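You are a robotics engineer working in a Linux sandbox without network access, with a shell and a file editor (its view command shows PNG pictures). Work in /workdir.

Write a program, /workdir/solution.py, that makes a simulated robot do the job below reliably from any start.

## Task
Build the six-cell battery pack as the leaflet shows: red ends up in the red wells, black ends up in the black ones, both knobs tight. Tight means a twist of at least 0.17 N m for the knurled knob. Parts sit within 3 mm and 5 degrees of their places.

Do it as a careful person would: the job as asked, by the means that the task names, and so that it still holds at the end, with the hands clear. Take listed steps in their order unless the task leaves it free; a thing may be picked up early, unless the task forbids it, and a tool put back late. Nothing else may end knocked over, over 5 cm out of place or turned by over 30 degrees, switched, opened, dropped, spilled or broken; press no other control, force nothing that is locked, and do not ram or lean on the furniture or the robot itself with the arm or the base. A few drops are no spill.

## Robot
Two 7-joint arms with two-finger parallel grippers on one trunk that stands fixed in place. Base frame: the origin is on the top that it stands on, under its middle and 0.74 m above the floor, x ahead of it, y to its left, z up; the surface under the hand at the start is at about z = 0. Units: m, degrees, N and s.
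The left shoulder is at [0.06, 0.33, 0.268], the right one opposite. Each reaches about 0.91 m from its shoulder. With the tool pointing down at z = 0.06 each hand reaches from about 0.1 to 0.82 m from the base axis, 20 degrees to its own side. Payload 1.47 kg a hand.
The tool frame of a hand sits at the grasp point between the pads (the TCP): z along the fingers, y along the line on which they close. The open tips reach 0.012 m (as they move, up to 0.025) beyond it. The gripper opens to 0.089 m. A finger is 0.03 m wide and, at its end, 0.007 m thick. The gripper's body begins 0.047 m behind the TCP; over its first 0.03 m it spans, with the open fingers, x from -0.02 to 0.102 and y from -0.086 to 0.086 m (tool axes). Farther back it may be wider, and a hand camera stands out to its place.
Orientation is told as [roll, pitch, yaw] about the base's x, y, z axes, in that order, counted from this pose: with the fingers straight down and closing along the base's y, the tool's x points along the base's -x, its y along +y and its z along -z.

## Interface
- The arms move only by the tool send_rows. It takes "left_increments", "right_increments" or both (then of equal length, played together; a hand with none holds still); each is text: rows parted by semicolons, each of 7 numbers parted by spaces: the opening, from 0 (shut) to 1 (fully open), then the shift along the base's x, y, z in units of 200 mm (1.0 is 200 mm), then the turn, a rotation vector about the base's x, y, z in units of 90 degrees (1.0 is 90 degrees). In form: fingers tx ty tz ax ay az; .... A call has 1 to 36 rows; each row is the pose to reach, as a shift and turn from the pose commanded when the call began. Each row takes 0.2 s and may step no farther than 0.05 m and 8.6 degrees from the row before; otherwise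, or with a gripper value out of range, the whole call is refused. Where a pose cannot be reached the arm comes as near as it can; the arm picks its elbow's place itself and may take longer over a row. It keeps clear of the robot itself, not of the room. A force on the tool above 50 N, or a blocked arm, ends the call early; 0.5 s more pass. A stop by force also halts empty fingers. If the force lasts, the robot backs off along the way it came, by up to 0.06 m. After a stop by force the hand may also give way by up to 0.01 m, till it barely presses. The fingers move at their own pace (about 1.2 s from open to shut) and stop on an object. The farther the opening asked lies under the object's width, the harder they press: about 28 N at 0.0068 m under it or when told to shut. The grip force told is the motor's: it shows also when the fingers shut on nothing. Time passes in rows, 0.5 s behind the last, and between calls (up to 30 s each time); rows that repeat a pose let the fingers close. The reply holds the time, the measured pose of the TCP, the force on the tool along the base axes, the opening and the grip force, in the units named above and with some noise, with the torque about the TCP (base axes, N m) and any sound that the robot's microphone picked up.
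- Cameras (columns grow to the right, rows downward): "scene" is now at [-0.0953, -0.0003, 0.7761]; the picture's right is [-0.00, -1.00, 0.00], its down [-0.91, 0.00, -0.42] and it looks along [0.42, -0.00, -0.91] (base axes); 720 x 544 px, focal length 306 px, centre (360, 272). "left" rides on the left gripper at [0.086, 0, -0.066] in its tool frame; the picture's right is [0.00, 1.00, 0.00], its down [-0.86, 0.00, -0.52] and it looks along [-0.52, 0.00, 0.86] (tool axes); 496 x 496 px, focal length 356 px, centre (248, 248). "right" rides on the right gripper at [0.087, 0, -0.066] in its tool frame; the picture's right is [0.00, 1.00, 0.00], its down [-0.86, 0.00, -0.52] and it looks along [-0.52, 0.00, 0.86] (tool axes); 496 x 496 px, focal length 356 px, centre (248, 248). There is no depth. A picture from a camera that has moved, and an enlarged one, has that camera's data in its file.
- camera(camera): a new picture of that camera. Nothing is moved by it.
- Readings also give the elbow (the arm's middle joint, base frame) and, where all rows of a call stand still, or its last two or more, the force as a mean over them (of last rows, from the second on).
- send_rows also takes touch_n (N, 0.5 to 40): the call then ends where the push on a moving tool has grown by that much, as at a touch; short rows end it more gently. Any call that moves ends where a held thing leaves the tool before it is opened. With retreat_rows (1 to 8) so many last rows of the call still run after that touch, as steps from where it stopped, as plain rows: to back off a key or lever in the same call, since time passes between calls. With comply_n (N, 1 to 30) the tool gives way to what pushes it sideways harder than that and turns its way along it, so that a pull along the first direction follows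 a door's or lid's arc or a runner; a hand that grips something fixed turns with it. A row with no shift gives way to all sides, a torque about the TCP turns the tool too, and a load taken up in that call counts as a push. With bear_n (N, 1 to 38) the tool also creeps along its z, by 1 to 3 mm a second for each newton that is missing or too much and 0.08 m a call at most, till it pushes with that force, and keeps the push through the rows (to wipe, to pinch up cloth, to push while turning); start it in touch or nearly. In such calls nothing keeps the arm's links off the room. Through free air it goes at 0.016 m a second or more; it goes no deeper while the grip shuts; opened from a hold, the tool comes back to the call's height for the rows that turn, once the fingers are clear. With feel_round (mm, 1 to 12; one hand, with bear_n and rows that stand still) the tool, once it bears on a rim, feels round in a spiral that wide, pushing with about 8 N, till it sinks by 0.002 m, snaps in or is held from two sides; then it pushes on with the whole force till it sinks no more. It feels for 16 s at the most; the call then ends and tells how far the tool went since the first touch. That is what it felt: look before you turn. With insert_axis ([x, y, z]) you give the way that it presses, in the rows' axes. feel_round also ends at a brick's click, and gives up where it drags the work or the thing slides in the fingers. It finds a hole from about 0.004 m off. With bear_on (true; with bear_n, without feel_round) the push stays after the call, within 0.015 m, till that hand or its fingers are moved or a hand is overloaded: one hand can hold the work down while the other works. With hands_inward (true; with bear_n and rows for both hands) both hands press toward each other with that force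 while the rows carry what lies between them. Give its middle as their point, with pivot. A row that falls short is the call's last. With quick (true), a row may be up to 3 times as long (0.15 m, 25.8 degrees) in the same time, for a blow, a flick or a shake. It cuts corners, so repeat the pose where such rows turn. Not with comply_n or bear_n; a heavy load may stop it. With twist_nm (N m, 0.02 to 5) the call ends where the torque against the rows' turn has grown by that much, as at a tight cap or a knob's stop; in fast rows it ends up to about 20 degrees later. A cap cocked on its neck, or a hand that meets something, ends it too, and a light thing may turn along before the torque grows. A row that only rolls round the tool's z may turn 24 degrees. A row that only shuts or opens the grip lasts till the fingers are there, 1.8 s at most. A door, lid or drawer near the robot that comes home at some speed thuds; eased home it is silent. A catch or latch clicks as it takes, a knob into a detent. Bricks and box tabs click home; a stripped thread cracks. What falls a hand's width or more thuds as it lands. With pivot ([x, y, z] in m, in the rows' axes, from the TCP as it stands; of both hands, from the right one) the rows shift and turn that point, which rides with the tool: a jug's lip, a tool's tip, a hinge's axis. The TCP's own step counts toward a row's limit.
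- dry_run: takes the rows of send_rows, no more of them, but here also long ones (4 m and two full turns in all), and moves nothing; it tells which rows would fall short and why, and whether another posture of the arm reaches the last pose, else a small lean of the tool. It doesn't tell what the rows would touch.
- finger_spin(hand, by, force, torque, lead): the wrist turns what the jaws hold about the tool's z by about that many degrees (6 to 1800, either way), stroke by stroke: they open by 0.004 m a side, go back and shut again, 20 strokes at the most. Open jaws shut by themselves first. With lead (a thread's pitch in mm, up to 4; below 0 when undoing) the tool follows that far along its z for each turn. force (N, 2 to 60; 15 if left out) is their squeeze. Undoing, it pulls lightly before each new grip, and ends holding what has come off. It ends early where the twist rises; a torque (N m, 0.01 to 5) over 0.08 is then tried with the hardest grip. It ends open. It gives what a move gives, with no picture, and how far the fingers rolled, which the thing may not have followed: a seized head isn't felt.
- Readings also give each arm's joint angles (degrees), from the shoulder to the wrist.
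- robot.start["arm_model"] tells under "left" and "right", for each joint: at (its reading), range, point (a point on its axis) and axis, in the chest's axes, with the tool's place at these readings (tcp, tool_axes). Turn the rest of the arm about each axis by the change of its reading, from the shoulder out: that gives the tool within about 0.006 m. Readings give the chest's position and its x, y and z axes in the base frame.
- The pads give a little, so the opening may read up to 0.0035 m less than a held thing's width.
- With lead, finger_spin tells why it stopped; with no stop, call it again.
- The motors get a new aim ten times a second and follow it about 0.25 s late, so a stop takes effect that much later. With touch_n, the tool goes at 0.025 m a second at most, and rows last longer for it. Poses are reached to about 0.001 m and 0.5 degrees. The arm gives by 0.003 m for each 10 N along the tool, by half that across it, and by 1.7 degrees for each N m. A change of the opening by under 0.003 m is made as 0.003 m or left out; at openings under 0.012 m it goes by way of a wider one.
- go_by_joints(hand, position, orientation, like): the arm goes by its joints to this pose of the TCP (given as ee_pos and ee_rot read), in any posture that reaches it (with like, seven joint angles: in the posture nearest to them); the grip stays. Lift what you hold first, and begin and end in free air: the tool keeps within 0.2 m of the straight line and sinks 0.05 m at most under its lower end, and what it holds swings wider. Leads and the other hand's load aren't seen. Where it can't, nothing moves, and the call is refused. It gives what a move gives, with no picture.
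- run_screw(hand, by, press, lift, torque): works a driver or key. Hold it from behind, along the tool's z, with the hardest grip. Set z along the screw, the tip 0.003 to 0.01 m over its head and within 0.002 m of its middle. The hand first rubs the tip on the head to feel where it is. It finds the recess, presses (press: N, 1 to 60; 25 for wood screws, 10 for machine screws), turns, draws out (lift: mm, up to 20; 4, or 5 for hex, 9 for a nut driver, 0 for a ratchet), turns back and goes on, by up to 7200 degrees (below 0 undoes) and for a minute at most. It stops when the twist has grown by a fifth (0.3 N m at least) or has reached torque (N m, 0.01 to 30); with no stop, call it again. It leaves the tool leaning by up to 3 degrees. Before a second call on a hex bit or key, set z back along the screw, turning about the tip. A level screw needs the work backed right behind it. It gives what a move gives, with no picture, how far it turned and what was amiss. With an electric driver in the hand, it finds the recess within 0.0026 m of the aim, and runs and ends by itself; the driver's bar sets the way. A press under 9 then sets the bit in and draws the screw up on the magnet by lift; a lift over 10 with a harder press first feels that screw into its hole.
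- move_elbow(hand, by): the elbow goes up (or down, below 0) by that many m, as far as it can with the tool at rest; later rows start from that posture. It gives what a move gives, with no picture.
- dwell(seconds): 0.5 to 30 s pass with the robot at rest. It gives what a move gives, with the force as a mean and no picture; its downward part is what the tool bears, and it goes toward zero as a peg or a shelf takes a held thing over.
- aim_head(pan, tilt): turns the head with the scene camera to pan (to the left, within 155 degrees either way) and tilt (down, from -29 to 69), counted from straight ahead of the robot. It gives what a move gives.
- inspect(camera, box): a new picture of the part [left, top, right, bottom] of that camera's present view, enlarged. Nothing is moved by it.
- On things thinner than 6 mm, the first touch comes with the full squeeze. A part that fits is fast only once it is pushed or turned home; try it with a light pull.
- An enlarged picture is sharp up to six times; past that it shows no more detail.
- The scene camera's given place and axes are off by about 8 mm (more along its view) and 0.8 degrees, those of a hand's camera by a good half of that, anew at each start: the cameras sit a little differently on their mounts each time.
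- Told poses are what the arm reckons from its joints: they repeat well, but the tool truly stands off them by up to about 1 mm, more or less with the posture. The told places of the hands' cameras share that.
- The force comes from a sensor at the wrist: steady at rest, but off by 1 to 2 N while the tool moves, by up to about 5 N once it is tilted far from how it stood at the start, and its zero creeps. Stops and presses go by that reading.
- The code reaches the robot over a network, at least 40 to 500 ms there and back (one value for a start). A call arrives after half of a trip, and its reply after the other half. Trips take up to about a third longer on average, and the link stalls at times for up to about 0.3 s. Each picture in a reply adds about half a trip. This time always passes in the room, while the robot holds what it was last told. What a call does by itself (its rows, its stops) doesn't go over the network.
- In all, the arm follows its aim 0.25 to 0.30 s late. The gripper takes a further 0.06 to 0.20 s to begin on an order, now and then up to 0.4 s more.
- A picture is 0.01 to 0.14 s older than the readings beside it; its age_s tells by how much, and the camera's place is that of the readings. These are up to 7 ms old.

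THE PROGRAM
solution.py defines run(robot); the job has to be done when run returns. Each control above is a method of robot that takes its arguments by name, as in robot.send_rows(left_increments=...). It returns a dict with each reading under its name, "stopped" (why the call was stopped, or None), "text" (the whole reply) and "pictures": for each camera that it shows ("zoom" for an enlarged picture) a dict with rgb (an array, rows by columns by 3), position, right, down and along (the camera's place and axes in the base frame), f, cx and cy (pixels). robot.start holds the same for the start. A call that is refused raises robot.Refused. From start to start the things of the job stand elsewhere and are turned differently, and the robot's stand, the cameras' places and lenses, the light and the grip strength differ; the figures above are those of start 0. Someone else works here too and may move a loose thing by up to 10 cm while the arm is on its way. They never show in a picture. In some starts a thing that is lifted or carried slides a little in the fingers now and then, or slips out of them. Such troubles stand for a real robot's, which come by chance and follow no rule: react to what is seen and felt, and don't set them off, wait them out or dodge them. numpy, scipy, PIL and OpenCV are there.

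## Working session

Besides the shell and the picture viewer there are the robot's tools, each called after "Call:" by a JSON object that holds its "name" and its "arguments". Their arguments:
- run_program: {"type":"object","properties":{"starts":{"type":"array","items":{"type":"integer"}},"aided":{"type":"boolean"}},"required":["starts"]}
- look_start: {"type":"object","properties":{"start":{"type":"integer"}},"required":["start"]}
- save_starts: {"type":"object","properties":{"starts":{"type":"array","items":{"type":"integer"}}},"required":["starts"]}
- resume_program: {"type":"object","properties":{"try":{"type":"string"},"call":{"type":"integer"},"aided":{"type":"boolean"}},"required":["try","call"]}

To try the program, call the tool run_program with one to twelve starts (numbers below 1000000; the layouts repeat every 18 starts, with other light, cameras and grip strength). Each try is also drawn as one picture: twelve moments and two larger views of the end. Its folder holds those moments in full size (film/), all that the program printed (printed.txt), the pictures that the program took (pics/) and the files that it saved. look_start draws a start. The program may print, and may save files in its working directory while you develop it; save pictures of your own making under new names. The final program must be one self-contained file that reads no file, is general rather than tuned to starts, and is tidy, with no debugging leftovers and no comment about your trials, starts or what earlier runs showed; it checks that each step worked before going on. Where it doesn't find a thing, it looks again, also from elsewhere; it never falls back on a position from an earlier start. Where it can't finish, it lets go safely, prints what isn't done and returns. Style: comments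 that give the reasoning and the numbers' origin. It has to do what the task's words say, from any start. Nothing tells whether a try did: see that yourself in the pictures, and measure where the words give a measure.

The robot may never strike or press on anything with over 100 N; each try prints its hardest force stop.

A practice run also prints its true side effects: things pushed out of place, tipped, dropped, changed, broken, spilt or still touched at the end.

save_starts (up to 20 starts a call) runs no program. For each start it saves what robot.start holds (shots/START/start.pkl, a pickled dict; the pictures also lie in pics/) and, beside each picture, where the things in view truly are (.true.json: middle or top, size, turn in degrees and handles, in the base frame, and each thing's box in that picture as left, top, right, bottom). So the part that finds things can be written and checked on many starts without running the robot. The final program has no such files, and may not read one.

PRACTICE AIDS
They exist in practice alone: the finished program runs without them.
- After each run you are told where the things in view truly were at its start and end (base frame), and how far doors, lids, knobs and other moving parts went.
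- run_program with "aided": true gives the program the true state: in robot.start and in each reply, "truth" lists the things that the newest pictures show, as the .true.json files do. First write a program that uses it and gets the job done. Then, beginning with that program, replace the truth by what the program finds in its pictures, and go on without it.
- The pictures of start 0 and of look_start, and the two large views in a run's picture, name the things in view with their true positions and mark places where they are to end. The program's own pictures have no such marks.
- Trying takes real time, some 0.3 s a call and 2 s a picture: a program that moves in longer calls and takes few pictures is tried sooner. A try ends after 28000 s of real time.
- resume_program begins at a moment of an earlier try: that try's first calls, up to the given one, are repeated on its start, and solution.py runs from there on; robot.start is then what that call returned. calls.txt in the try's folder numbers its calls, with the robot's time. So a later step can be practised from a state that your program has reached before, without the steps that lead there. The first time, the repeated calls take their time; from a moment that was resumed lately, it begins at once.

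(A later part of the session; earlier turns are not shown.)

```bash
cd /workdir; cat src/10_geom.py src/20_chain.py src/50_hand.py
```

```text
import contextlib
import copy
import functools
import itertools
import re

import cv2
import numpy as np
from scipy.spatial import ConvexHull
from scipy.spatial.transform import Rotation

MM = 0.001
X, Y, Z = np.eye(3)
DOWN = np.diag([-1.0, 1.0, -1.0])  # tool axes at roll = pitch = yaw = 0


# ---------------------------------------------------------------- geometry
# A pose is a 4 x 4 matrix; lengths are in metres and angles in degrees.

def unit(v):
    v = np.asarray(v, float)
    return v / np.maximum(np.linalg.norm(v, axis=-1, keepdims=True), 1e-12)


def turn(axis, degrees):
    return Rotation.from_rotvec(unit(axis) * np.radians(degrees)).as_matrix()


def rotvec(R):
    return Rotation.from_matrix(R).as_rotvec()


def pose(R=None, p=(0, 0, 0)):
    T = np.eye(4)
    if R is not None:
        T[:3, :3] = R
    T[:3, 3] = p
    return T


def inv(T):
    return pose(T[:3, :3].T, -T[:3, :3].T @ T[:3, 3])


def apply(T, points):
    return np.asarray(points, float) @ T[:3, :3].T + T[:3, 3]


def shifted(T, by):
    return pose(T[:3, :3], T[:3, 3] + by)


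def nudged(T, step):
    """T shifted by step[:3] and turned about its own origin by the rotation vector step[3:]."""
    return pose(Rotation.from_rotvec(step[3:]).as_matrix() @ T[:3, :3], T[:3, 3] + step[:3])


def angle(a, b):
    return float(np.degrees(np.arccos(np.clip(unit(a) @ unit(b), -1, 1))))


def swing(a, b):
    """The shortest turn that takes direction a to direction b."""
    axis = np.cross(a, b)
    if np.linalg.norm(axis) < 1e-9:
        axis = np.cross(a, X if abs(unit(a)[0]) < 0.9 else Y)
    return turn(axis, angle(a, b))


def heading(v):
    return float(np.degrees(np.arctan2(v[1], v[0])))


def wrap(degrees, period=360.0):
    return (degrees + period / 2) % period - period / 2


def apart(A, B):
    """Distance and angle between two poses."""
    return (float(np.linalg.norm(A[:3, 3] - B[:3, 3])),
            float(np.degrees(np.linalg.norm(rotvec(A[:3, :3] @ B[:3, :3].T)))))


def alike(poses, others):
    """For each pose, how many of the others lie within 40 mm of it (seen from above) and 20 degrees."""
    others = np.reshape(others, (-1, 4, 4))
    aligned = np.einsum("nij,kij->nk", poses[:, :3, :3], others[:, :3, :3]) > 1 + 2 * np.cos(np.radians(20))
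    return (aligned & (np.linalg.norm(poses[:, None, :2, 3] - others[:, :2, 3], axis=2) < 0.04)).sum(1)


def upright(yaw):
    """Tool axes with the fingers straight down and the camera's side toward that heading."""
    return turn(Z, yaw + 180) @ DOWN


def tool_axes(along, closing):
    z = unit(along)
    y = unit(closing - (closing @ z) * z)
    return np.column_stack([np.cross(y, z), y, z])


# ---------------------------------------------------------------- arm kinematics

class Chain:
    """One arm's joints, from robot.start["arm_model"]; used to judge poses before they are tried."""

    def __init__(self, model, chest):
        self.at = np.array(model["at"], float)
        self.range = np.array(model["range"], float)
        self.points = apply(chest, model["point"])
        self.axes = unit(np.array(model["axis"]) @ chest[:3, :3].T)
        axes = Rotation.from_matrix(np.array(model["tool_axes"]).T).as_matrix()
        self.tool = chest @ pose(axes, model["tcp"])
        self.shoulder = self.points[0]
        self.sense = np.sign(self.axes[0, 2])  # the left arm counts its roll joints the other way

    def forward(self, q):
        """For n sets of joint angles: the tool's axes and place, and each joint's point and axis."""
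        n = len(q)
        R, t = np.tile(np.eye(3), (n, 1, 1)), np.zeros((n, 3))
        points, axes = np.zeros((n, 7, 3)), np.zeros((n, 7, 3))
        for j, (p, w) in enumerate(zip(self.points, self.axes)):
            points[:, j], axes[:, j] = R @ p + t, R @ w
            K = np.cross(np.eye(3), w)
            a = np.radians(q[:, j] - self.at[j])[:, None, None]
            R = R @ (np.eye(3) + np.sin(a) * K + (1 - np.cos(a)) * K @ K)
            t = points[:, j] - R @ p
        return R @ self.tool[:3, :3], R @ self.tool[:3, 3] + t, points, axes

    def solve(self, poses):
        """Elbow-up joint angles (joint 3 at zero) for the poses, and the room left to the first six joints' limits."""
        poses = np.asarray(poses).reshape(-1, 4, 4)
        goal_R, goal_p = poses[:, :3, :3], poses[:, :3, 3]
        out = goal_p - 0.25 * goal_R[:, :, 2] - self.shoulder
        q = np.tile([0.0, -10, 0, 125, 0, 65, 0], (len(poses), 1))
        q[:, 0] = self.sense * np.degrees(np.arctan2(out[:, 1], out[:, 0]))
        R, _, _, axes = self.forward(q)
        twist = Rotation.from_matrix(np.swapaxes(R, 1, 2) @ goal_R).as_quat()
        sign = np.sign(np.einsum("ni,ni->n", axes[:, 6], R[:, :, 2]))
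        q[:, 6] = wrap(sign * 2 * np.degrees(np.arctan2(twist[:, 2], twist[:, 3])))
        free = [0, 1, 3, 4, 5, 6]
        for _ in range(24):
            R, p, points, axes = self.forward(q)
            spin = Rotation.from_matrix(goal_R @ np.swapaxes(R, 1, 2)).as_rotvec()
            error = np.hstack([goal_p - p, 0.3 * spin])
            if np.abs(error).max() < 2e-4:
                break
            J = np.concatenate([np.cross(axes, p[:, None] - points), 0.3 * axes], 2)[:, free]
            step = np.linalg.solve(J @ np.swapaxes(J, 1, 2) + 2e-4 * np.eye(6), J @ error[:, :, None])[:, :, 0]
            q[:, free] += np.degrees(step / np.maximum(1, np.abs(step).max(1, keepdims=True) / 0.4))
        q[:, 6] = wrap(q[:, 6])
        room = np.minimum(q - self.range[:, 0], self.range[:, 1] - q)[:, :6].min(1)
        room[np.abs(error).max(1) > 2 * MM] = -180
        return q, room

    def wind(self, last_joint):
        """How far the wrist can still turn the tool clockwise about its z."""
        return self.range[6, 1] - np.sign(self.axes[6] @ self.tool[:3, 2]) * last_joint

    def forearm(self, q):
        """Points along the middle of the forearm and the wrist, for n sets of joint angles."""
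        R, p, points, _ = self.forward(q)
        elbow, wrist, flange = points[:, 3], points[:, 5], p - 0.25 * R[:, :, 2]
        return np.stack([(elbow + wrist) / 2, (elbow + 3 * wrist) / 4, wrist, (wrist + flange) / 2, flange], 1)


# ---------------------------------------------------------------- driving the robot

CRUISE = 0.16  # TCP height at which the finger tips pass 10 mm over the finished pack


class Trouble(Exception):
    """A step did not work; the job goes on from a fresh look."""


def zoom_box(view, point, span):
    """A box in the view round a point, `span` metres across there (pictures are sharp up to six times)."""
    aspect = view.size / view.size.min()
    half = np.clip(view.per_mm(point) * span / MM, view.size.min() / 6, view.size.min()) * aspect / 2
    middle = np.clip(view.project(point) + 0.5, half, view.size - half)
    return [int(round(v)) for v in (*(middle - half), *(middle + half))]


class Hand:
    """One arm. Its poses are counted as its camera tells them, so that what it sees and where it goes agree."""

    def __init__(self, robot, side, readings):
        self.robot, self.side, self.readings = robot, side, readings
        start = robot.start
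        axes = Rotation.from_matrix(np.array(start["chest axes"]).T).as_matrix()
        self.chain = Chain(start["arm_model"][side], pose(axes, start["chest position"]))
        self.out = np.sign(self.chain.shoulder[1])  # +1 for the left arm
        self.mount, self.bias, self.white = np.eye(4), np.zeros(3), np.zeros(2)
        self.asked = OPEN
        self.load = None  # a Part whose pose is in the tool's axes
        self.width = 0.0  # of the load, between the pads
        self.missed = []  # poses that the arm turned out not to reach
        self.wide = View(start["pictures"][side])
        self.note_offset(self.wide)
        # Out to the side with the upper arm plumb: it hides nothing from the head and leaves the other arm room.
        self.rest = pose(upright(45 * self.out), self.chain.shoulder * [1, 1, 0] + [0.22, 0.4 * self.out, 0.3])

    def read(self, name):
        return self.readings[f"{self.side}_{name}"]

    def read_pose(self):
        return pose(Rotation.from_euler("xyz", self.read("ee_rot"), degrees=True).as_matrix() @ DOWN,
                    self.read("ee_pos"))

    def note_offset(self, view):
        view.tool = view.told @ inv(CAMERA)
        read = self.read_pose()
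        self.offset = np.concatenate([view.tool[:3, 3] - read[:3, 3], rotvec(view.tool[:3, :3] @ read[:3, :3].T)])

    @property
    def pose(self):
        return nudged(self.read_pose(), self.offset)

    @property
    def opening(self):
        return self.read("opening")

    @property
    def force(self):
        return np.array(self.readings.get(f"{self.side}_mean force", self.read("ft_force")), float)

    def holds(self):
        """Whether the part that was taken is still between the pads, which give by up to 3.5 mm."""
        return self.load is not None and self.opening > self.width - 4.5 * MM

    def call(self, control, **arguments):
        try:
            reply = getattr(self.robot, control)(**arguments)
        except self.robot.Refused as refusal:
            raise Trouble(f"{control} was refused: {refusal}") from refusal
        if f"{self.side}_ee_pos" in reply:
            self.readings.update(reply)
        DEV.call(self, control, arguments, reply)  # DEV
        return reply

    def rows(self, poses):
        """The arm takes its aims in whole millimetres and half degrees, so whole steps of these land nearest."""
        now, last, rows = self.pose, np.zeros(3), []
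        for T in poses:
            spin = np.degrees(rotvec(T[:3, :3] @ now[:3, :3].T))
            last = min((spin, spin - 360 * unit(spin)), key=lambda v: np.linalg.norm(v - last))
            rows.append((self.asked / OPEN, *np.round((T[:3, 3] - now[:3, 3]) / MM) / 200, *np.round(2 * last) / 180))
        return {f"{self.side}_increments": ";".join(" ".join(f"{v:.6f}" for v in row) for row in rows)}

    def play(self, poses, **options):
        """Goes through the poses, a row each; returns why the move stopped early, or None."""
        poses = list(poses)
        while poses:
            # A row is a turn from the call's start; past half a circle that is a poor way to tell a lean.
            now = self.pose
            n = next((i for i, T in enumerate(poses[:36]) if apart(T, now)[1] > 170), 36)
            reply = self.call("send_rows", **self.rows(poses[:n]), **options)
            if any("out of reach" in key for key in reply):
                self.missed.append(poses[-1])
                raise Trouble(f"the {self.side} arm fell short of a pose")
            if reply["stopped"]:
                return reply["stopped"]
            poses = poses[n:]
        return None

    def line(self, goal, speed=0.15, **options):
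        """A straight move; rows last 0.2 s and may turn 8.6 degrees."""
        now = self.pose
        step = np.concatenate([goal[:3, 3] - now[:3, 3], rotvec(goal[:3, :3] @ now[:3, :3].T)])
        distance, degrees = apart(goal, now)
        n = int(np.ceil(max(distance / (0.2 * speed), degrees / 7, 1)))
        return self.play([nudged(now, step * k / n) for k in range(1, n + 1)] + [goal], **options)

    def go(self, goal, speed=0.15):
        """A straight move that should meet nothing."""
        stop = self.line(goal, speed)
        if stop:
            raise Trouble(f"the {self.side} arm was stopped: {stop}")

    def settle(self, goal, point=(0, 0, 0), speed=0.05):
        """Goes to the pose, till that point (tool axes) is as near to its place as the arm's steps allow."""
        for again in range(3):
            now = self.pose
            turned = again < 2 and np.degrees(np.abs(rotvec(goal[:3, :3] @ now[:3, :3].T))).max() > 0.35
            R = (goal if turned else now)[:3, :3]
            aim = pose(R, apply(goal, point) - R @ point)
            if not turned and (np.abs(aim[:3, 3] - now[:3, 3]) < np.array([0.6 + 0.1 * again] * 2 + [1]) * MM).all():
                break
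            self.go(aim, speed)

    def shift(self, by, speed=0.04):
        self.go(shifted(self.pose, by), speed)

    def feel(self, by, speed, push=3):
        """A straight move that ends at a touch of so many newtons; returns whether it did."""
        stop = self.line(shifted(self.pose, by), speed, touch_n=push)
        if stop and "as much as was asked" not in stop:
            raise Trouble(f"the {self.side} arm was stopped: {stop}")
        return bool(stop)

    def fingers(self, opening):
        self.asked = float(np.clip(opening, 0, OPEN))
        self.play([self.pose] * 3)

    @property
    def askew(self):
        """How far the upper arm has rolled from the elbow-up posture; it does so bit by bit as the wrist winds."""
        return abs(self.read("joint angles")[2])

    def straighten(self):
        self.call("go_by_joints", hand=self.side, position=self.read("ee_pos"), orientation=self.read("ee_rot"),
                  like=self.chain.solve(self.pose)[0][0].tolist())

    def reaches(self, poses):
        """Asks the robot whether the arm gets to these poses in turn."""
        return "every row is in reach" in self.call("dry_run", **self.rows(poses))["text"]

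    def strain(self, poses, world):
        """A cost for each pose, from nearness to the joints' limits and to things; infinite if it cannot be taken."""
        q, room = self.chain.solve(poses)
        arm = self.chain.forearm(q)
        other_arm = pillar(np.eye(4), self.chain.shoulder * [1, -1, 1] / MM, 90, 0, 700)
        things = [thing for thing in world.solids() if thing not in world.feet] + [other_arm]
        gap = np.min([thing.distance(arm).min(1) for thing in things], 0) - FOREARM
        # The arm chooses its own elbow, which shifts the last joint by some tens of degrees, for better or worse.
        last = (self.chain.range[6, 1] - np.abs(q[:, 6])) / 3
        across = np.maximum(0, -self.out * poses[:, 1, 3])
        misses = alike(poses, self.missed)
        cost = 8 / np.maximum(np.minimum(room, last), 0.6) + 0.01 / (np.abs(gap) + 0.005) + 8 * across + 10 * misses
        return np.where((room > 5) & (gap > 0) & (misses < 2), cost, np.inf), q

    def look(self, point=None, span=0.1):
        """A picture of the hand's camera, enlarged round the point if one is given."""
        if point is None:
            picture = self.call("camera", camera=self.side)["pictures"][self.side]
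        else:
            self.wide.pose = self.pose @ CAMERA @ self.mount
            box = zoom_box(self.wide, point, span)
            picture = self.call("inspect", camera=self.side, box=box)["pictures"]["zoom"]
        view = View(picture, self.mount, self.bias, self.white)
        self.note_offset(view)
        view.fingers = [(piece, view.tool, 0.8 * MM) for piece in finger_shape(self.opening)]
        if self.load:
            view.held = [(piece, view.tool @ self.load.pose, 0.8 * MM) for piece in self.load.kind.shape
                         if piece.planes is not None]
        DEV.view(self.side, view)  # DEV
        return view

    def route(self, start, joints, goal, height):
        """Poses up to that height, across, and down to the goal, winding the wrist the way its joints allow."""
        first, last = self.chain.solve([start, goal])[0]
        first[6] = joints[6] + wrap(first[6] - joints[6])

        def split(R):
            lean = swing(-Z, R[:, 2])
            return rotvec(lean), heading(-(lean.T @ R)[:, 0])

        by_joints = self.chain.forward(np.linspace(first, last, 24))[0]
        yaws = np.unwrap([split(R)[1] for R in by_joints], period=360)
        (lean0, yaw0), (lean1, yaw1) = split(start[:3, :3]), split(goal[:3, :3])
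        winding = yaws[-1] - yaws[0]
        winding += wrap(yaw1 - yaw0 - winding)
        a, b = (np.append(T[:2, 3], max(T[2, 3], height)) for T in (start, goal))
        degrees = np.hypot(winding, np.degrees(np.linalg.norm(lean1 - lean0)))
        # The elbow folds up at about 0.2 m from the shoulder: swing round it rather than cut across.
        hub, shares = self.chain.shoulder[:2], np.linspace(0, 1, 101)
        path = a + (b - a) * shares[:, None]
        radii = np.linalg.norm(path[:, :2] - hub, axis=1, keepdims=True)
        widening = np.linalg.norm(b - a) + degrees / 500
        least = np.minimum(radii[0] + widening * shares, radii[-1] + widening * shares[::-1]).clip(0, 0.28)
        path[:, :2] = hub + unit(path[:, :2] - hub) * np.maximum(radii, least[:, None])
        # Rows of 30 mm and 7 degrees at the most.
        rows = np.append(0, np.cumsum(np.maximum(np.linalg.norm(np.diff(path, axis=0), axis=1) / 0.03, degrees / 700)))
        across = []
        for f in np.interp(np.linspace(0, rows[-1], int(rows[-1]) + 2)[1:], rows, shares):
            lean = Rotation.from_rotvec(lean0 + (lean1 - lean0) * f).as_matrix()
            across.append(pose(lean @ turn(Z, yaw0 + winding * f) @ DOWN, [np.interp(f, shares, p) for p in path.T]))

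        def climb(T, z0, z1):
            steps = int(np.ceil(abs(z1 - z0) / 0.025 - 1e-6))
            return [pose(T[:3, :3], (*T[:2, 3], z)) for z in np.linspace(z0, z1, steps + 1)[1:]]

        # Rows cut corners, so each corner's pose is given twice.
        up, down = climb(start, start[2, 3], a[2]), climb(goal, b[2], goal[2, 3])
        return up + up[-1:], across + across[-1:], down + down[-1:]
```

```bash
cd /workdir; cat src/55_world.py src/65_plan.py
```

```text
# ---------------------------------------------------------------- what stands where

class Part:
    def __init__(self, kind, T, score=1.0):
        self.kind, self.pose, self.score = kind, T, score

    @property
    def middle(self):
        return self.pose[:3, 3]

    @property
    def tilt(self):
        return angle(self.pose[:3, 2], Z)

    def solid(self):
        return Solid(self.pose, self.kind.half, self.kind.round)


class Solid:
    """A box, or a cylinder about its z axis, to keep clear of."""

    def __init__(self, T, half, round_=False):
        self.back, self.half, self.round = inv(T), np.asarray(half, float), round_

    def distance(self, points):
        q = np.abs(apply(self.back, points))
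        if self.round:
            q = np.stack([np.hypot(q[..., 0], q[..., 1]), q[..., 2]], -1) - self.half[1:]
        else:
            q = q - self.half
        return np.linalg.norm(np.maximum(q, 0), axis=-1) + np.minimum(q.max(-1), 0)


def solid(T, low, high, round_=False):
    """The solid between two corners, given in mm in the axes of T."""
    low, high = np.array(low) * MM, np.array(high) * MM
    return Solid(T @ pose(None, (low + high) / 2), np.abs(high - low) / 2, round_)


def pillar(T, at, radius, low, high):
    return solid(T, (at[0] - radius, at[1] - radius, low), (at[0] + radius, at[1] + radius, high), True)


def skin(low, high, step):
    """Points on the faces of a box, in mm."""
    axes = [np.linspace(a, b, int(np.ceil(abs(b - a) / step)) + 1) for a, b in zip(low, high)]
    p = np.stack(np.meshgrid(*axes, indexing="ij"), -1).reshape(-1, 3)
    return p[((p == low) | (p == high)).any(1)]


def gripper_boxes(opening):
    """The gripper as boxes (mm, tool axes), each with the spacing of its test points."""
    tip, gap = tip_reach(opening) / MM, opening / 2 / MM
    boxes = [((-20, -54, -100), (20, 54, -47), 16), ((-30, -54, -150), (30, 54, -100), 20),
             ((-40, -40, -230), (40, 40, -150), 30), ((-44, -18, -92), (-22, 18, -60), 16),
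             ((70, -13, -76), (102, 13, -47), 14), ((25, -5, -100), (75, 5, -68), 16)]
    for s in (-1, 1):
        boxes += [((-12.5, s * gap, tip - 3), (12.5, s * (gap + 7), tip), 3.6),
                  ((-15.8, s * gap, tip - 17), (15.8, s * (gap + 7), tip - 2.5), 4),
                  ((-15.8, s * gap, tip - 40), (15.8, s * (gap + 7), tip - 21), 8),
                  ((-7.6, s * (gap + 7), tip - 40), (7.6, s * (gap + 14), tip - 7), 8),
                  ((-14, s * (gap + 2), tip - 55), (14, s * (gap + 24), tip - 40), 14),
                  ((-12, s * (gap + 14), tip - 85), (12, s * (gap + 42), tip - 55), 16)]
    return boxes


class Cloud:
    """Test points on a body, and how much room each wants: more where they lie far apart."""

    def __init__(self, points, wants=0.0):
        self.points, self.wants = points, np.broadcast_to(wants, len(points))
        clump = np.unique(np.floor(points / 0.04), axis=0, return_inverse=True)[1].ravel()
        self.clumps = [(points[clump == k], self.wants[clump == k]) for k in range(clump.max() + 1)]
        self.middles = np.array([p.mean(0) for p, _ in self.clumps])
        self.radii = np.array([(np.linalg.norm(p - p.mean(0), axis=1) + w).max() for p, w in self.clumps])

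    def room(self, poses, solids, enough=12 * MM):
        """For each pose, the least room between the body and the solids, up to `enough`."""
        poses = np.asarray(poses).reshape(-1, 4, 4)
        room = np.full(len(poses), enough)
        turns, places = np.swapaxes(poses[:, :3, :3], 1, 2), poses[:, None, :3, 3]
        # Clumps of points are tested as balls first; only those near a solid are tested point by point.
        balls = self.middles @ turns + places
        for thing in solids:
            near = thing.distance(balls) - self.radii < room[:, None]
            for k in np.flatnonzero(near.any(0)):
                who, (points, wants) = np.flatnonzero(near[:, k] & (room > 0)), self.clumps[k]
                if len(who):
                    room[who] = np.minimum(room[who], (thing.distance(points @ turns[who] + places[who]) - wants).min(1))
        return room


@functools.lru_cache(maxsize=64)
def gripper(*openings):
    """The space that the gripper takes at any of these openings."""
    boxes = {box for opening in openings for box in gripper_boxes(opening)}
    sets = [(skin(low, high, step), 0.3 * step if step > 8 else 0) for low, high, step in sorted(boxes)]
    return Cloud(np.vstack([p for p, _ in sets]) * MM, np.concatenate([np.full(len(p), r) for p, r in sets]) * MM)


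@functools.lru_cache(maxsize=None)
def bulk(kind):
    """The space that a part takes."""
    points = skin(-kind.half / MM, kind.half / MM, 6) * MM
    if kind.round:
        across = np.linalg.norm(points[:, :2], axis=1, keepdims=True)
        points[:, :2] *= np.minimum(1, kind.half[0] / np.maximum(across, 1e-9))
    return Cloud(points)


class World:
    """The kit's board and carrier, the loose parts, and those that are built in."""

    def __init__(self, board, shoulders):
        self.board = board    # the kit's axes, as they lie on the board
        self.carrier = board  # the carrier has a little play between its stops
        self.shoulders = shoulders
        # The arms' feet, with the 17 mm that the robot itself keeps free round them.
        self.feet = [pillar(np.eye(4), p / MM, 80, 0, 340) for p in shoulders]
        self.leaflets = 158 * MM  # at the nearest, they stand 8 mm behind the board
        self.loose, self.built = [], []

    def without(self, part, leeway=0.0):
        """The world as it is without the part, and with the leaflets that much farther back."""
        world = copy.copy(self)
        world.loose = [other for other in self.loose if other is not part]
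        world.leaflets += leeway
        return world

    def solids(self):
        """What a hand has to keep clear of: the table first, then the board, then the rest."""
        B, C, base = self.board, self.carrier, np.eye(4)
        out = [solid(base, (-2000, -2000, -500), (2000, 2000, 0)),
               solid(B, (-310, -90, -60), (310, 150, -26)), solid(B, (-310, 142, -60), (310, 150, -4)),
               solid(C, (-56, -27, -60), (56, 27, 0)), solid(C, (-69, -8, -60), (-56, 8, -12)),
               solid(C, (-61, -32, -60), (61, 32, -18)),
               # Leaflets stand in a row behind the boards, 0.265 m high and leaning back by 28 degrees.
               solid(B @ pose(turn(X, -27), (0, self.leaflets, -DECK)), (-900, 0, -100), (900, 300, 305)),
               solid(base, (-105, -55, 0), (70, 55, 700)), *self.feet]  # the head's mast
        out += [pillar(B, at, 14.3, -60, -14) for at in RINGS] + [pillar(B, at, 4, -60, -20) for at in PINS]
        for at in np.array(POSTS) / MM:
            out += [pillar(C, at, 4.5, 0, 37), pillar(C, at, 3, 0, 76)]
        return out + [part.solid() for part in self.loose + self.built]

    def blockers(self, but, near):
        """What may hide a part at that place from a camera."""
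        out = [(piece, self.board, 0.5 * MM) for piece in RING_SHAPE]
        out += [(piece, self.board, -1.5 * MM) for piece in BOARD_SHAPE]
        if but is not CARRIER:
            out += [(piece, self.carrier, 0) for piece in CARRIER]
        out += [(piece, part.pose, 0) for part in self.loose + self.built if part is not but
                for piece in part.kind.shape]
        return [(piece, at, grow) for piece, at, grow in out if piece.planes is not None
                and np.linalg.norm((apply(at, piece.middle) - near)[:2]) < piece.radius + 0.11]

    def all(self, kind):
        return [part for part in self.loose + self.built if part.kind is kind]

    def floor(self, point):
        """The height of the board or the table under a point."""
        x, y, _ = apply(inv(self.board), point)
        return BOARD if abs(x) < 0.31 and -0.09 < y < 0.15 else 0.0

    def within(self, point, span):
        """Whether the point lies between the robot and the leaflets, within `span` to either side."""
        x, y, _ = apply(inv(self.board), point)
        return abs(x) < span and y < 0.175 and point[0] > (0.085 if abs(point[1]) < 0.055 else 0.02)

    def over_pack(self, point):
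        x, y, _ = apply(inv(self.carrier), point)
        return bool(abs(x) < 0.06 and abs(y) < 0.032)

    @property
    def top(self):
        """The height of the pack so far."""
        return max([DECK] + [part.middle[2] + part.kind.half[2] for part in self.built])
# ---------------------------------------------------------------- choosing grips

LEAST_ROOM = 1.2 * MM  # what the arm's steps and a close look may be off by together
LEEWAY = 25 * MM       # the leaflets mostly stand this much farther back than they may, and have gaps between them


class Seat:
    """A part's place in the pack, in the carrier's axes."""

    def __init__(self, name, kind, xy, z, mouth, flip=False):
        self.name, self.kind = name, kind
        self.up = -1 if flip else 1  # which way the part's own z points when it is in
        self.pose = pose(turn(X, 180 * flip), (*xy, z * MM))
        self.mouth = mouth * MM      # how far above its seat the part first meets the pack
        yaws = range(0, 360, 15) if kind.round else (0,) if kind is COVER else (0, 180)
        self.ways = np.array([pose(turn(Z, yaw) @ self.pose[:3, :3], self.pose[:3, 3]) for yaw in yaws])
        self.part = None

    def holds(self, part, carrier):
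        """Whether the part sits here, well within the task's 3 mm and 5 degrees."""
        misses = np.array([apart(part.pose, way) for way in carrier @ self.ways])
        degrees = angle(part.pose[:3, 2], self.up * Z) if self.kind.round else misses[:, 1].min()
        return part.kind is self.kind and misses[0, 0] < 2.5 * MM and degrees < 3.5


class Grip:
    """A way to take a part: the tool's pose in the part's axes, and how it comes in."""

    def __init__(self, tool, width, cost):
        self.tool, self.width, self.cost = tool, width, cost
        self.hand = self.opening = self.way_out = None
        self.target = None  # the part's pose where it is to be put


def grips(part, up, square):
    """The grips worth trying on the part as it lies, each with a cost for how poorly it holds.

    In a square grip the fingers lie along the part's axis and come from the end that is to be on top.
    """
    kind, R = part.kind, part.pose[:3, :3]
    if kind.round:
        level = R.T @ np.cross(Z, R[:, 2]) if abs(R[2, 2]) < 0.999 else R.T @ X
        closings = [turn(Z, a) @ unit(level * [1, 1, 0]) for a in range(0, 360, 15)] + [Z, -Z]
    else:
        closings = [s * axis for axis, half in zip(np.eye(3), kind.half) if half < 0.03 for s in (1, -1)]
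    out = []
    for closing in closings:
        c = R @ closing
        if abs(c[2]) > 0.6:
            continue
        # Where the pads can touch: a line along a round part, a square within its end, or a face less its edges.
        half, width = kind.half * (1 - np.abs(closing)), 2 * kind.half @ np.abs(closing)
        if kind.round:
            half, width = (0.6 * half, width) if closing[2] else (kind.half * Z, 2 * kind.half[0])
        half = np.maximum(half - 0.7 * MM, 0)
        spacing = (1 if kind.round else 2) * MM
        touch = np.array(list(itertools.product(*(np.linspace(-h, h, 1 + int(2 * h / spacing)) for h in half))))
        if kind is BRIDGE:
            touch = touch[touch[:, 2] > -2.6 * MM]
        steepest = tool_axes(closing, -R[2])[:, 1]
        alongs = [turn(closing, lean) @ steepest for lean in range(-70, 71, 10)]
        if square or abs(closing[2]) < 0.5:
            alongs = [a for a in alongs if angle(a, -up * Z) > 3 and not square] + [-up * Z] * bool(abs(closing[2]) < 0.5)
        for along in alongs:
            lean = angle(R @ along, -Z)
            if lean > 71:
                continue
            axes = tool_axes(along, closing)
            x, _, z = (touch @ axes).T
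            step = max(4 * MM, np.ptp(x) / 8)
            # Held far from its middle, a part would turn in the fingers when it meets the pack.
            steps = int(min(np.ptp(x) / 2 + 8 * MM, (0 if kind.round else 30 * MM) if square else 1) / step)
            for u in step * np.arange(-steps, steps + 1):
                under = np.abs(x - u) < 13 * MM
                for depth in np.array([5, 7, 9, 11, 14, 20]) * MM if under.any() else ():
                    tip = z[under].min() + depth
                    held = under & (z < tip - 1.3 * MM)
                    length = np.hypot(np.ptp(x[held]), np.ptp(z[held]))
                    if length > 4 * MM:
                        cost = 12 * MM / min(length, 25 * MM) + 5 * MM / depth + abs(u) / (25 * MM) + lean / 40
                        tool = pose(axes, axes @ (u, 0, tip - tip_reach(width)))
                        out.append(Grip(tool, width, cost + 2 * abs(c[2])))
    return sorted(out, key=lambda grip: grip.cost)


def tightness(room):
    """A cost that grows as the room shrinks."""
    return np.where(room < LEAST_ROOM, np.inf, 4 * MM / np.clip(room, LEAST_ROOM, 12 * MM))


def way_clear(tools, width, part):
    """For each tool pose, the shift up in the fingers' own plane after which they clear the part by 10 mm."""
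    ups = unit(Z - tools[:, 2:3, 1] * tools[:, :3, 1])
    tips = block((-16 * MM, -width / 2, 0), (16 * MM, width / 2, tip_reach(width)))
    lowest = np.einsum("nij,kj,ni->nk", tools[:, :3, :3], tips, ups).min(1) + (tools[:, :3, 3] * ups).sum(1)
    return ups * ((apply(part.pose, part.kind.points) @ ups.T).max(0) - lowest + 10 * MM)[:, None]


def takeable(candidates, part, hands, world):
    """Those of the grips that a hand can get to, with the costs of getting there added."""
    others, out = world.without(part).solids(), []
    for width in {grip.width for grip in candidates}:
        group = [grip for grip in candidates if grip.width == width]
        tools = part.pose @ np.array([grip.tool for grip in group])
        ways = way_clear(tools, width, part)
        cost, openings = np.full(len(group), np.inf), np.zeros(len(group))
        todo = np.flatnonzero(gripper(width - 2 * MM).room(tools, others, 2 * MM) > LEAST_ROOM)
        for gap, extra in ((6 * MM, 0), (3 * MM, 0.7)):
            opened, room = gripper(width + 2 * gap), np.zeros(len(group))
            room[todo] = 12 * MM
            for share in (0, 0.4, 1, 2):
                free = np.flatnonzero(room > LEAST_ROOM)
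                on_way = tools[free]
                on_way[:, :3, 3] += share * ways[free]
                room[free] = np.minimum(room[free], opened.room(on_way, others))
                if share < 1:
                    room[free[opened.room(on_way, [part.solid()], 2 * MM) < 1.5 * MM]] = 0
            better = tightness(room) + extra < cost
            cost[better], openings[better] = tightness(room)[better] + extra, width + 2 * gap
            todo = todo[cost[todo] > 1]
        free = np.flatnonzero(np.isfinite(cost))
        for hand in hands if len(free) else ():
            for k, strain in zip(free, hand.strain(tools[free], world)[0]):
                if np.isfinite(strain):
                    grip = copy.copy(group[k])
                    grip.hand, grip.opening, grip.way_out = hand, openings[k], ways[k]
                    grip.cost += cost[k] + strain
                    out.append(grip)
    return sorted(out, key=lambda grip: grip.cost)


def release_height(kind, tools, width, solids):
    """How far short of its seat each tool pose has to stop so that the opening fingers touch nothing, and its room."""
    short, room, todo = np.zeros(len(tools)), np.zeros(len(tools)), np.arange(len(tools))
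    # Only a cell is guided deep enough (22 mm) to be let slide the rest of the way.
    for height in np.arange(0, 15 if kind is CELL else 1, 2) * MM:
        raised = tools[todo]
        raised[:, 2, 3] += height
        short[todo], room[todo] = height, gripper(width - 2 * MM, width + LET_GO).room(raised, solids)
        todo = todo[room[todo] < 1.5 * MM]
    return short, room


def straight_in(part, seat, hands, world):
    """Grips with which the part can go from where it lies into its seat, the best first."""
    taken, targets = takeable(grips(part, seat.up, True), part, hands, world), world.carrier @ seat.ways
    for hand, width in {(grip.hand, grip.width) for grip in taken}:
        group = [grip for grip in taken if grip.hand is hand and grip.width == width]
        tools = np.concatenate([targets @ grip.tool for grip in group])
        _, first, same = np.unique(tools.round(4).reshape(-1, 16) + 0.0, axis=0, return_index=True, return_inverse=True)
        tools = tools[first]
        short, room = release_height(part.kind, tools, width, world.without(part).solids())
        strain, q = hand.strain(tools, world)
        cost = tightness(room) + short / (10 * MM) + strain
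        if part.kind is KNOB:  # its thread is to be started in one turn of the wrist
            cost += np.maximum(0, 250 - hand.chain.wind(q[:, 6])) / 40
        # The camera sees most of the pack from one of its ends.
        cost += np.abs(tools[:, :3, 0] @ world.carrier[:3, 1]) / 2
        for grip, costs in zip(group, cost[same.reshape(len(group), -1)]):
            grip.cost, grip.target = grip.cost + costs.min(), targets[costs.argmin()]
    # An easy plan costs 3 to 8; one that costs twice that is better split in two by way of the board.
    return sorted((grip for grip in taken if grip.cost < 16), key=lambda grip: grip.cost)


def rest_poses(kind, grip, top):
    """Ways to set down a part held with that tool pose: its own direction `top` up, or so nearly that it settles.

    Gives the cost and the part's turn for each. A flat part rights itself from 50 degrees or more, so 24 is safe.
    """
    tool, on_face = grip.tool, abs(top[2]) > 0.9
    slack = (0,) if kind is CELL and on_face else (0, 12, 24) if on_face or kind is CELL else (0, 8)
    fingers = gripper(grip.width, grip.width + 2 * LET_GO)
    out = []
    for off in slack:
        lean = angle(top, -tool[:3, 2])
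        if lean - off < 71 and (off == 0 or lean > off):
            R = swing(turn(np.cross(top, -tool[:3, 2]) + 1e-9, off) @ top, Z)
            room = (fingers.points @ (R[2] @ tool[:3, :3]) - fingers.wants).min() + R[2] @ tool[:3, 3] + kind.depth(R)
            out.append((float(tightness(room)) + (lean - off) / 40 + off / 16, R))
    return [option for option in out if np.isfinite(option[0])]


def free_spot(kind, R, grip, world):
    """The best place and heading on the board at which to set the part down, turned by R; and its cost."""
    spots = apply(world.board, [(x, y, BOARD - DECK) for x in np.arange(-0.28, 0.29, 0.02)
                                for y in np.arange(-0.06, 0.125, 0.02)])
    solids = world.solids()
    edge = np.minimum(0.31 - np.abs(apply(inv(world.board), spots)[:, 0]), apply(inv(world.board), spots)[:, 1] + 0.09)
    # Room all round lets the part settle and be taken again from any side.
    around = np.min([thing.distance(spots + 0.006 * Z) for thing in solids[2:]] + [edge + 0.008], 0)
    around -= kind.half[0] if kind is CELL and abs(R[2, 2]) > 0.9 else kind.size / 2
    best = np.argsort(-around)[:40]
    best = best[around[best] > (-0.02 if kind.size > 0.1 else 0.006)]
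    if not len(best):
        return np.inf, None
    targets = np.array([pose(turn(Z, yaw) @ R, spots[k] + kind.depth(R) * Z) for k in best for yaw in range(0, 360, 30)])
    tools = targets @ grip.tool
    cost = np.repeat(0.025 / np.clip(around[best], 0.005, 0.04), 12) + grip.hand.strain(tools, world)[0]
    free = np.flatnonzero(np.isfinite(cost))
    # Things may stand a few millimetres off where the head's camera saw them.
    room = np.minimum(gripper(grip.width, grip.width + 2 * LET_GO).room(tools[free], solids[2:], 0.02),
                      bulk(kind).room(targets[free], solids[2:], 0.02))
    cost[free] += tightness(room - 5 * MM) * 2
    return cost.min(), targets[cost.argmin()]


def by_way_of_board(part, seat, hands, world, leeway=0.0):
    """Yields grips with which the part can be set down on the board nearer to the way it goes in."""
    kind, top = part.kind, seat.up * Z
    now = part.pose[2, :3]  # the part's own direction that points up

    def sideways(grip):
        if kind.round:
            return unit(-grip.tool[:3, 2] * [1, 1, 0] + 1e-9)
        axis = Y if kind.size > 0.1 else X
        return -axis * np.sign(grip.tool[:3, 2] @ axis + 1e-9)

    # Right way up if a grip allows it; else onto its side; else just to a place with more room.
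    tops = [lambda grip: top, sideways] + [lambda grip: -top] * bool(now @ top < -0.5)
    candidates, world = grips(part, seat.up, False), world.without(part)
    for top_of in tops:
        options = []
        for grip in candidates:
            if abs(top_of(grip) @ grip.tool[:3, 1]) < 0.5 and angle(top_of(grip), -grip.tool[:3, 2]) < 95:
                options += [(grip.cost + cost, grip, R) for cost, R in rest_poses(kind, grip, top_of(grip))]
        options.sort(key=lambda option: option[0])
        for first in range(0, min(len(options), 3000), 300):
            batch = []
            for cost, grip, R in options[first:first + 300]:
                batch.append(copy.copy(grip))
                batch[-1].cost, batch[-1].target = cost, R
            plans, tried = [], []
            for grip in takeable(batch, part, hands, world.without(part, leeway)):
                # Grips that differ only in depth would find the same places.
                axes = grip.target @ grip.tool[:3, :3]
                if len(tried) < 8 and not any(hand is grip.hand and np.abs(axes[2] - row).max() < 0.1
                                              for hand, row in tried):
                    tried.append((grip.hand, axes[2]))
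                    cost, grip.target = free_spot(kind, grip.target, grip, world)
                    grip.cost += cost
                    plans.append(grip)
            yield from sorted((grip for grip in plans if np.isfinite(grip.cost)), key=lambda grip: grip.cost)


def push_starts(part, way):
    """Yields poses from which the shut fingers can push the part that way, how far off it they are, and a cost.

    They push with their flat side. Leaning in their own plane, they dip one corner of their tips into narrow gaps.
    """
    points, aside = apply(part.pose, bulk(part.kind).points), np.cross(Z, way)
    low, top = points[:, 2].min(), points[:, 2].max()
    ahead, beside = ((points - part.middle) @ axis for axis in (way, aside))
    starts = []
    for offset in np.array([0, -10, 10]) * MM:
        # A finger is 32 mm wide, and its knuckle stands 14 mm off the shut fingers' middle.
        back, met = (ahead[np.abs(beside - offset) < width].min(initial=0) for width in (25 * MM, 5 * MM))
        starts += [(part.middle + offset * aside + (back - 17 * MM) * way, height, lean, met - back + 10 * MM)
                   for height in np.array([4, 8, 15]) * MM for lean in (-33, -20, 0, 20, 40)
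                   if low + height < top - 5 * MM]
    if part.kind is GRID and part.tilt < 10:  # a corner fits 6 mm deep into its holes
        starts += [(apply(part.pose, (*well, 0)), 8 * MM, 40, 3 * MM) for well in WELLS]
    for (at, height, lean, gap), side in itertools.product(starts, (90, -90)):
        R = upright(heading(way) + side) @ turn(Y, lean)
        corner = (-15.75 * MM * np.sign(lean), 0, tip_reach(0))
        yield pose(R, (*at[:2], low + height) - R @ corner), gap, (abs((at - part.middle) @ aside) + height) / (8 * MM)


def pushes(part, hands, world):
    """Ways to push the part 25 mm toward where it can be taken, the best first: a hand, its pose and its shift."""
    world, points = world.without(part, LEEWAY), apply(part.pose, bulk(part.kind).points)
    others, some_grips, options = world.solids(), grips(part, 1, False)[::7], []
    for way in ring(1, 0, n=12) if not world.over_pack(part.middle) else ():
        gaps = np.array([[thing.distance(points + by * MM * way).min() for thing in others] for by in (0, 8, 16, 25)])
        blocked = (gaps < np.minimum(gaps[0], 4 * MM) - MM).any()
        if blocked or world.floor(part.middle + 40 * MM * way) != world.floor(part.middle):
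            continue
        tools, travel, cost = map(np.array, zip(*push_starts(part, way)))
        slides = (travel + 25 * MM)[:, None] * way
        cost += tightness(np.min([gripper(0).room([shifted(T, share * by) for T, by in zip(tools, slides)], others)
                                  for share in (0, 0.5, 1)], 0))
        if np.isfinite(cost).any():
            # What counts is how many good grips there are afterwards; failing any, how much room.
            after = takeable(some_grips, Part(part.kind, shifted(part.pose, 25 * MM * way)), hands, world)
            cost += (10 * MM / (np.maximum(gaps[-1], 0) + 10 * MM)).sum()
            cost -= np.log(0.001 + sum(grip.cost ** -2 for grip in after))
            for hand in hands:
                options += zip(cost + hand.strain(tools, world)[0], itertools.repeat(hand), tools, slides)
    return [push for cost, *push in sorted(options, key=lambda option: option[0]) if np.isfinite(cost)]
```

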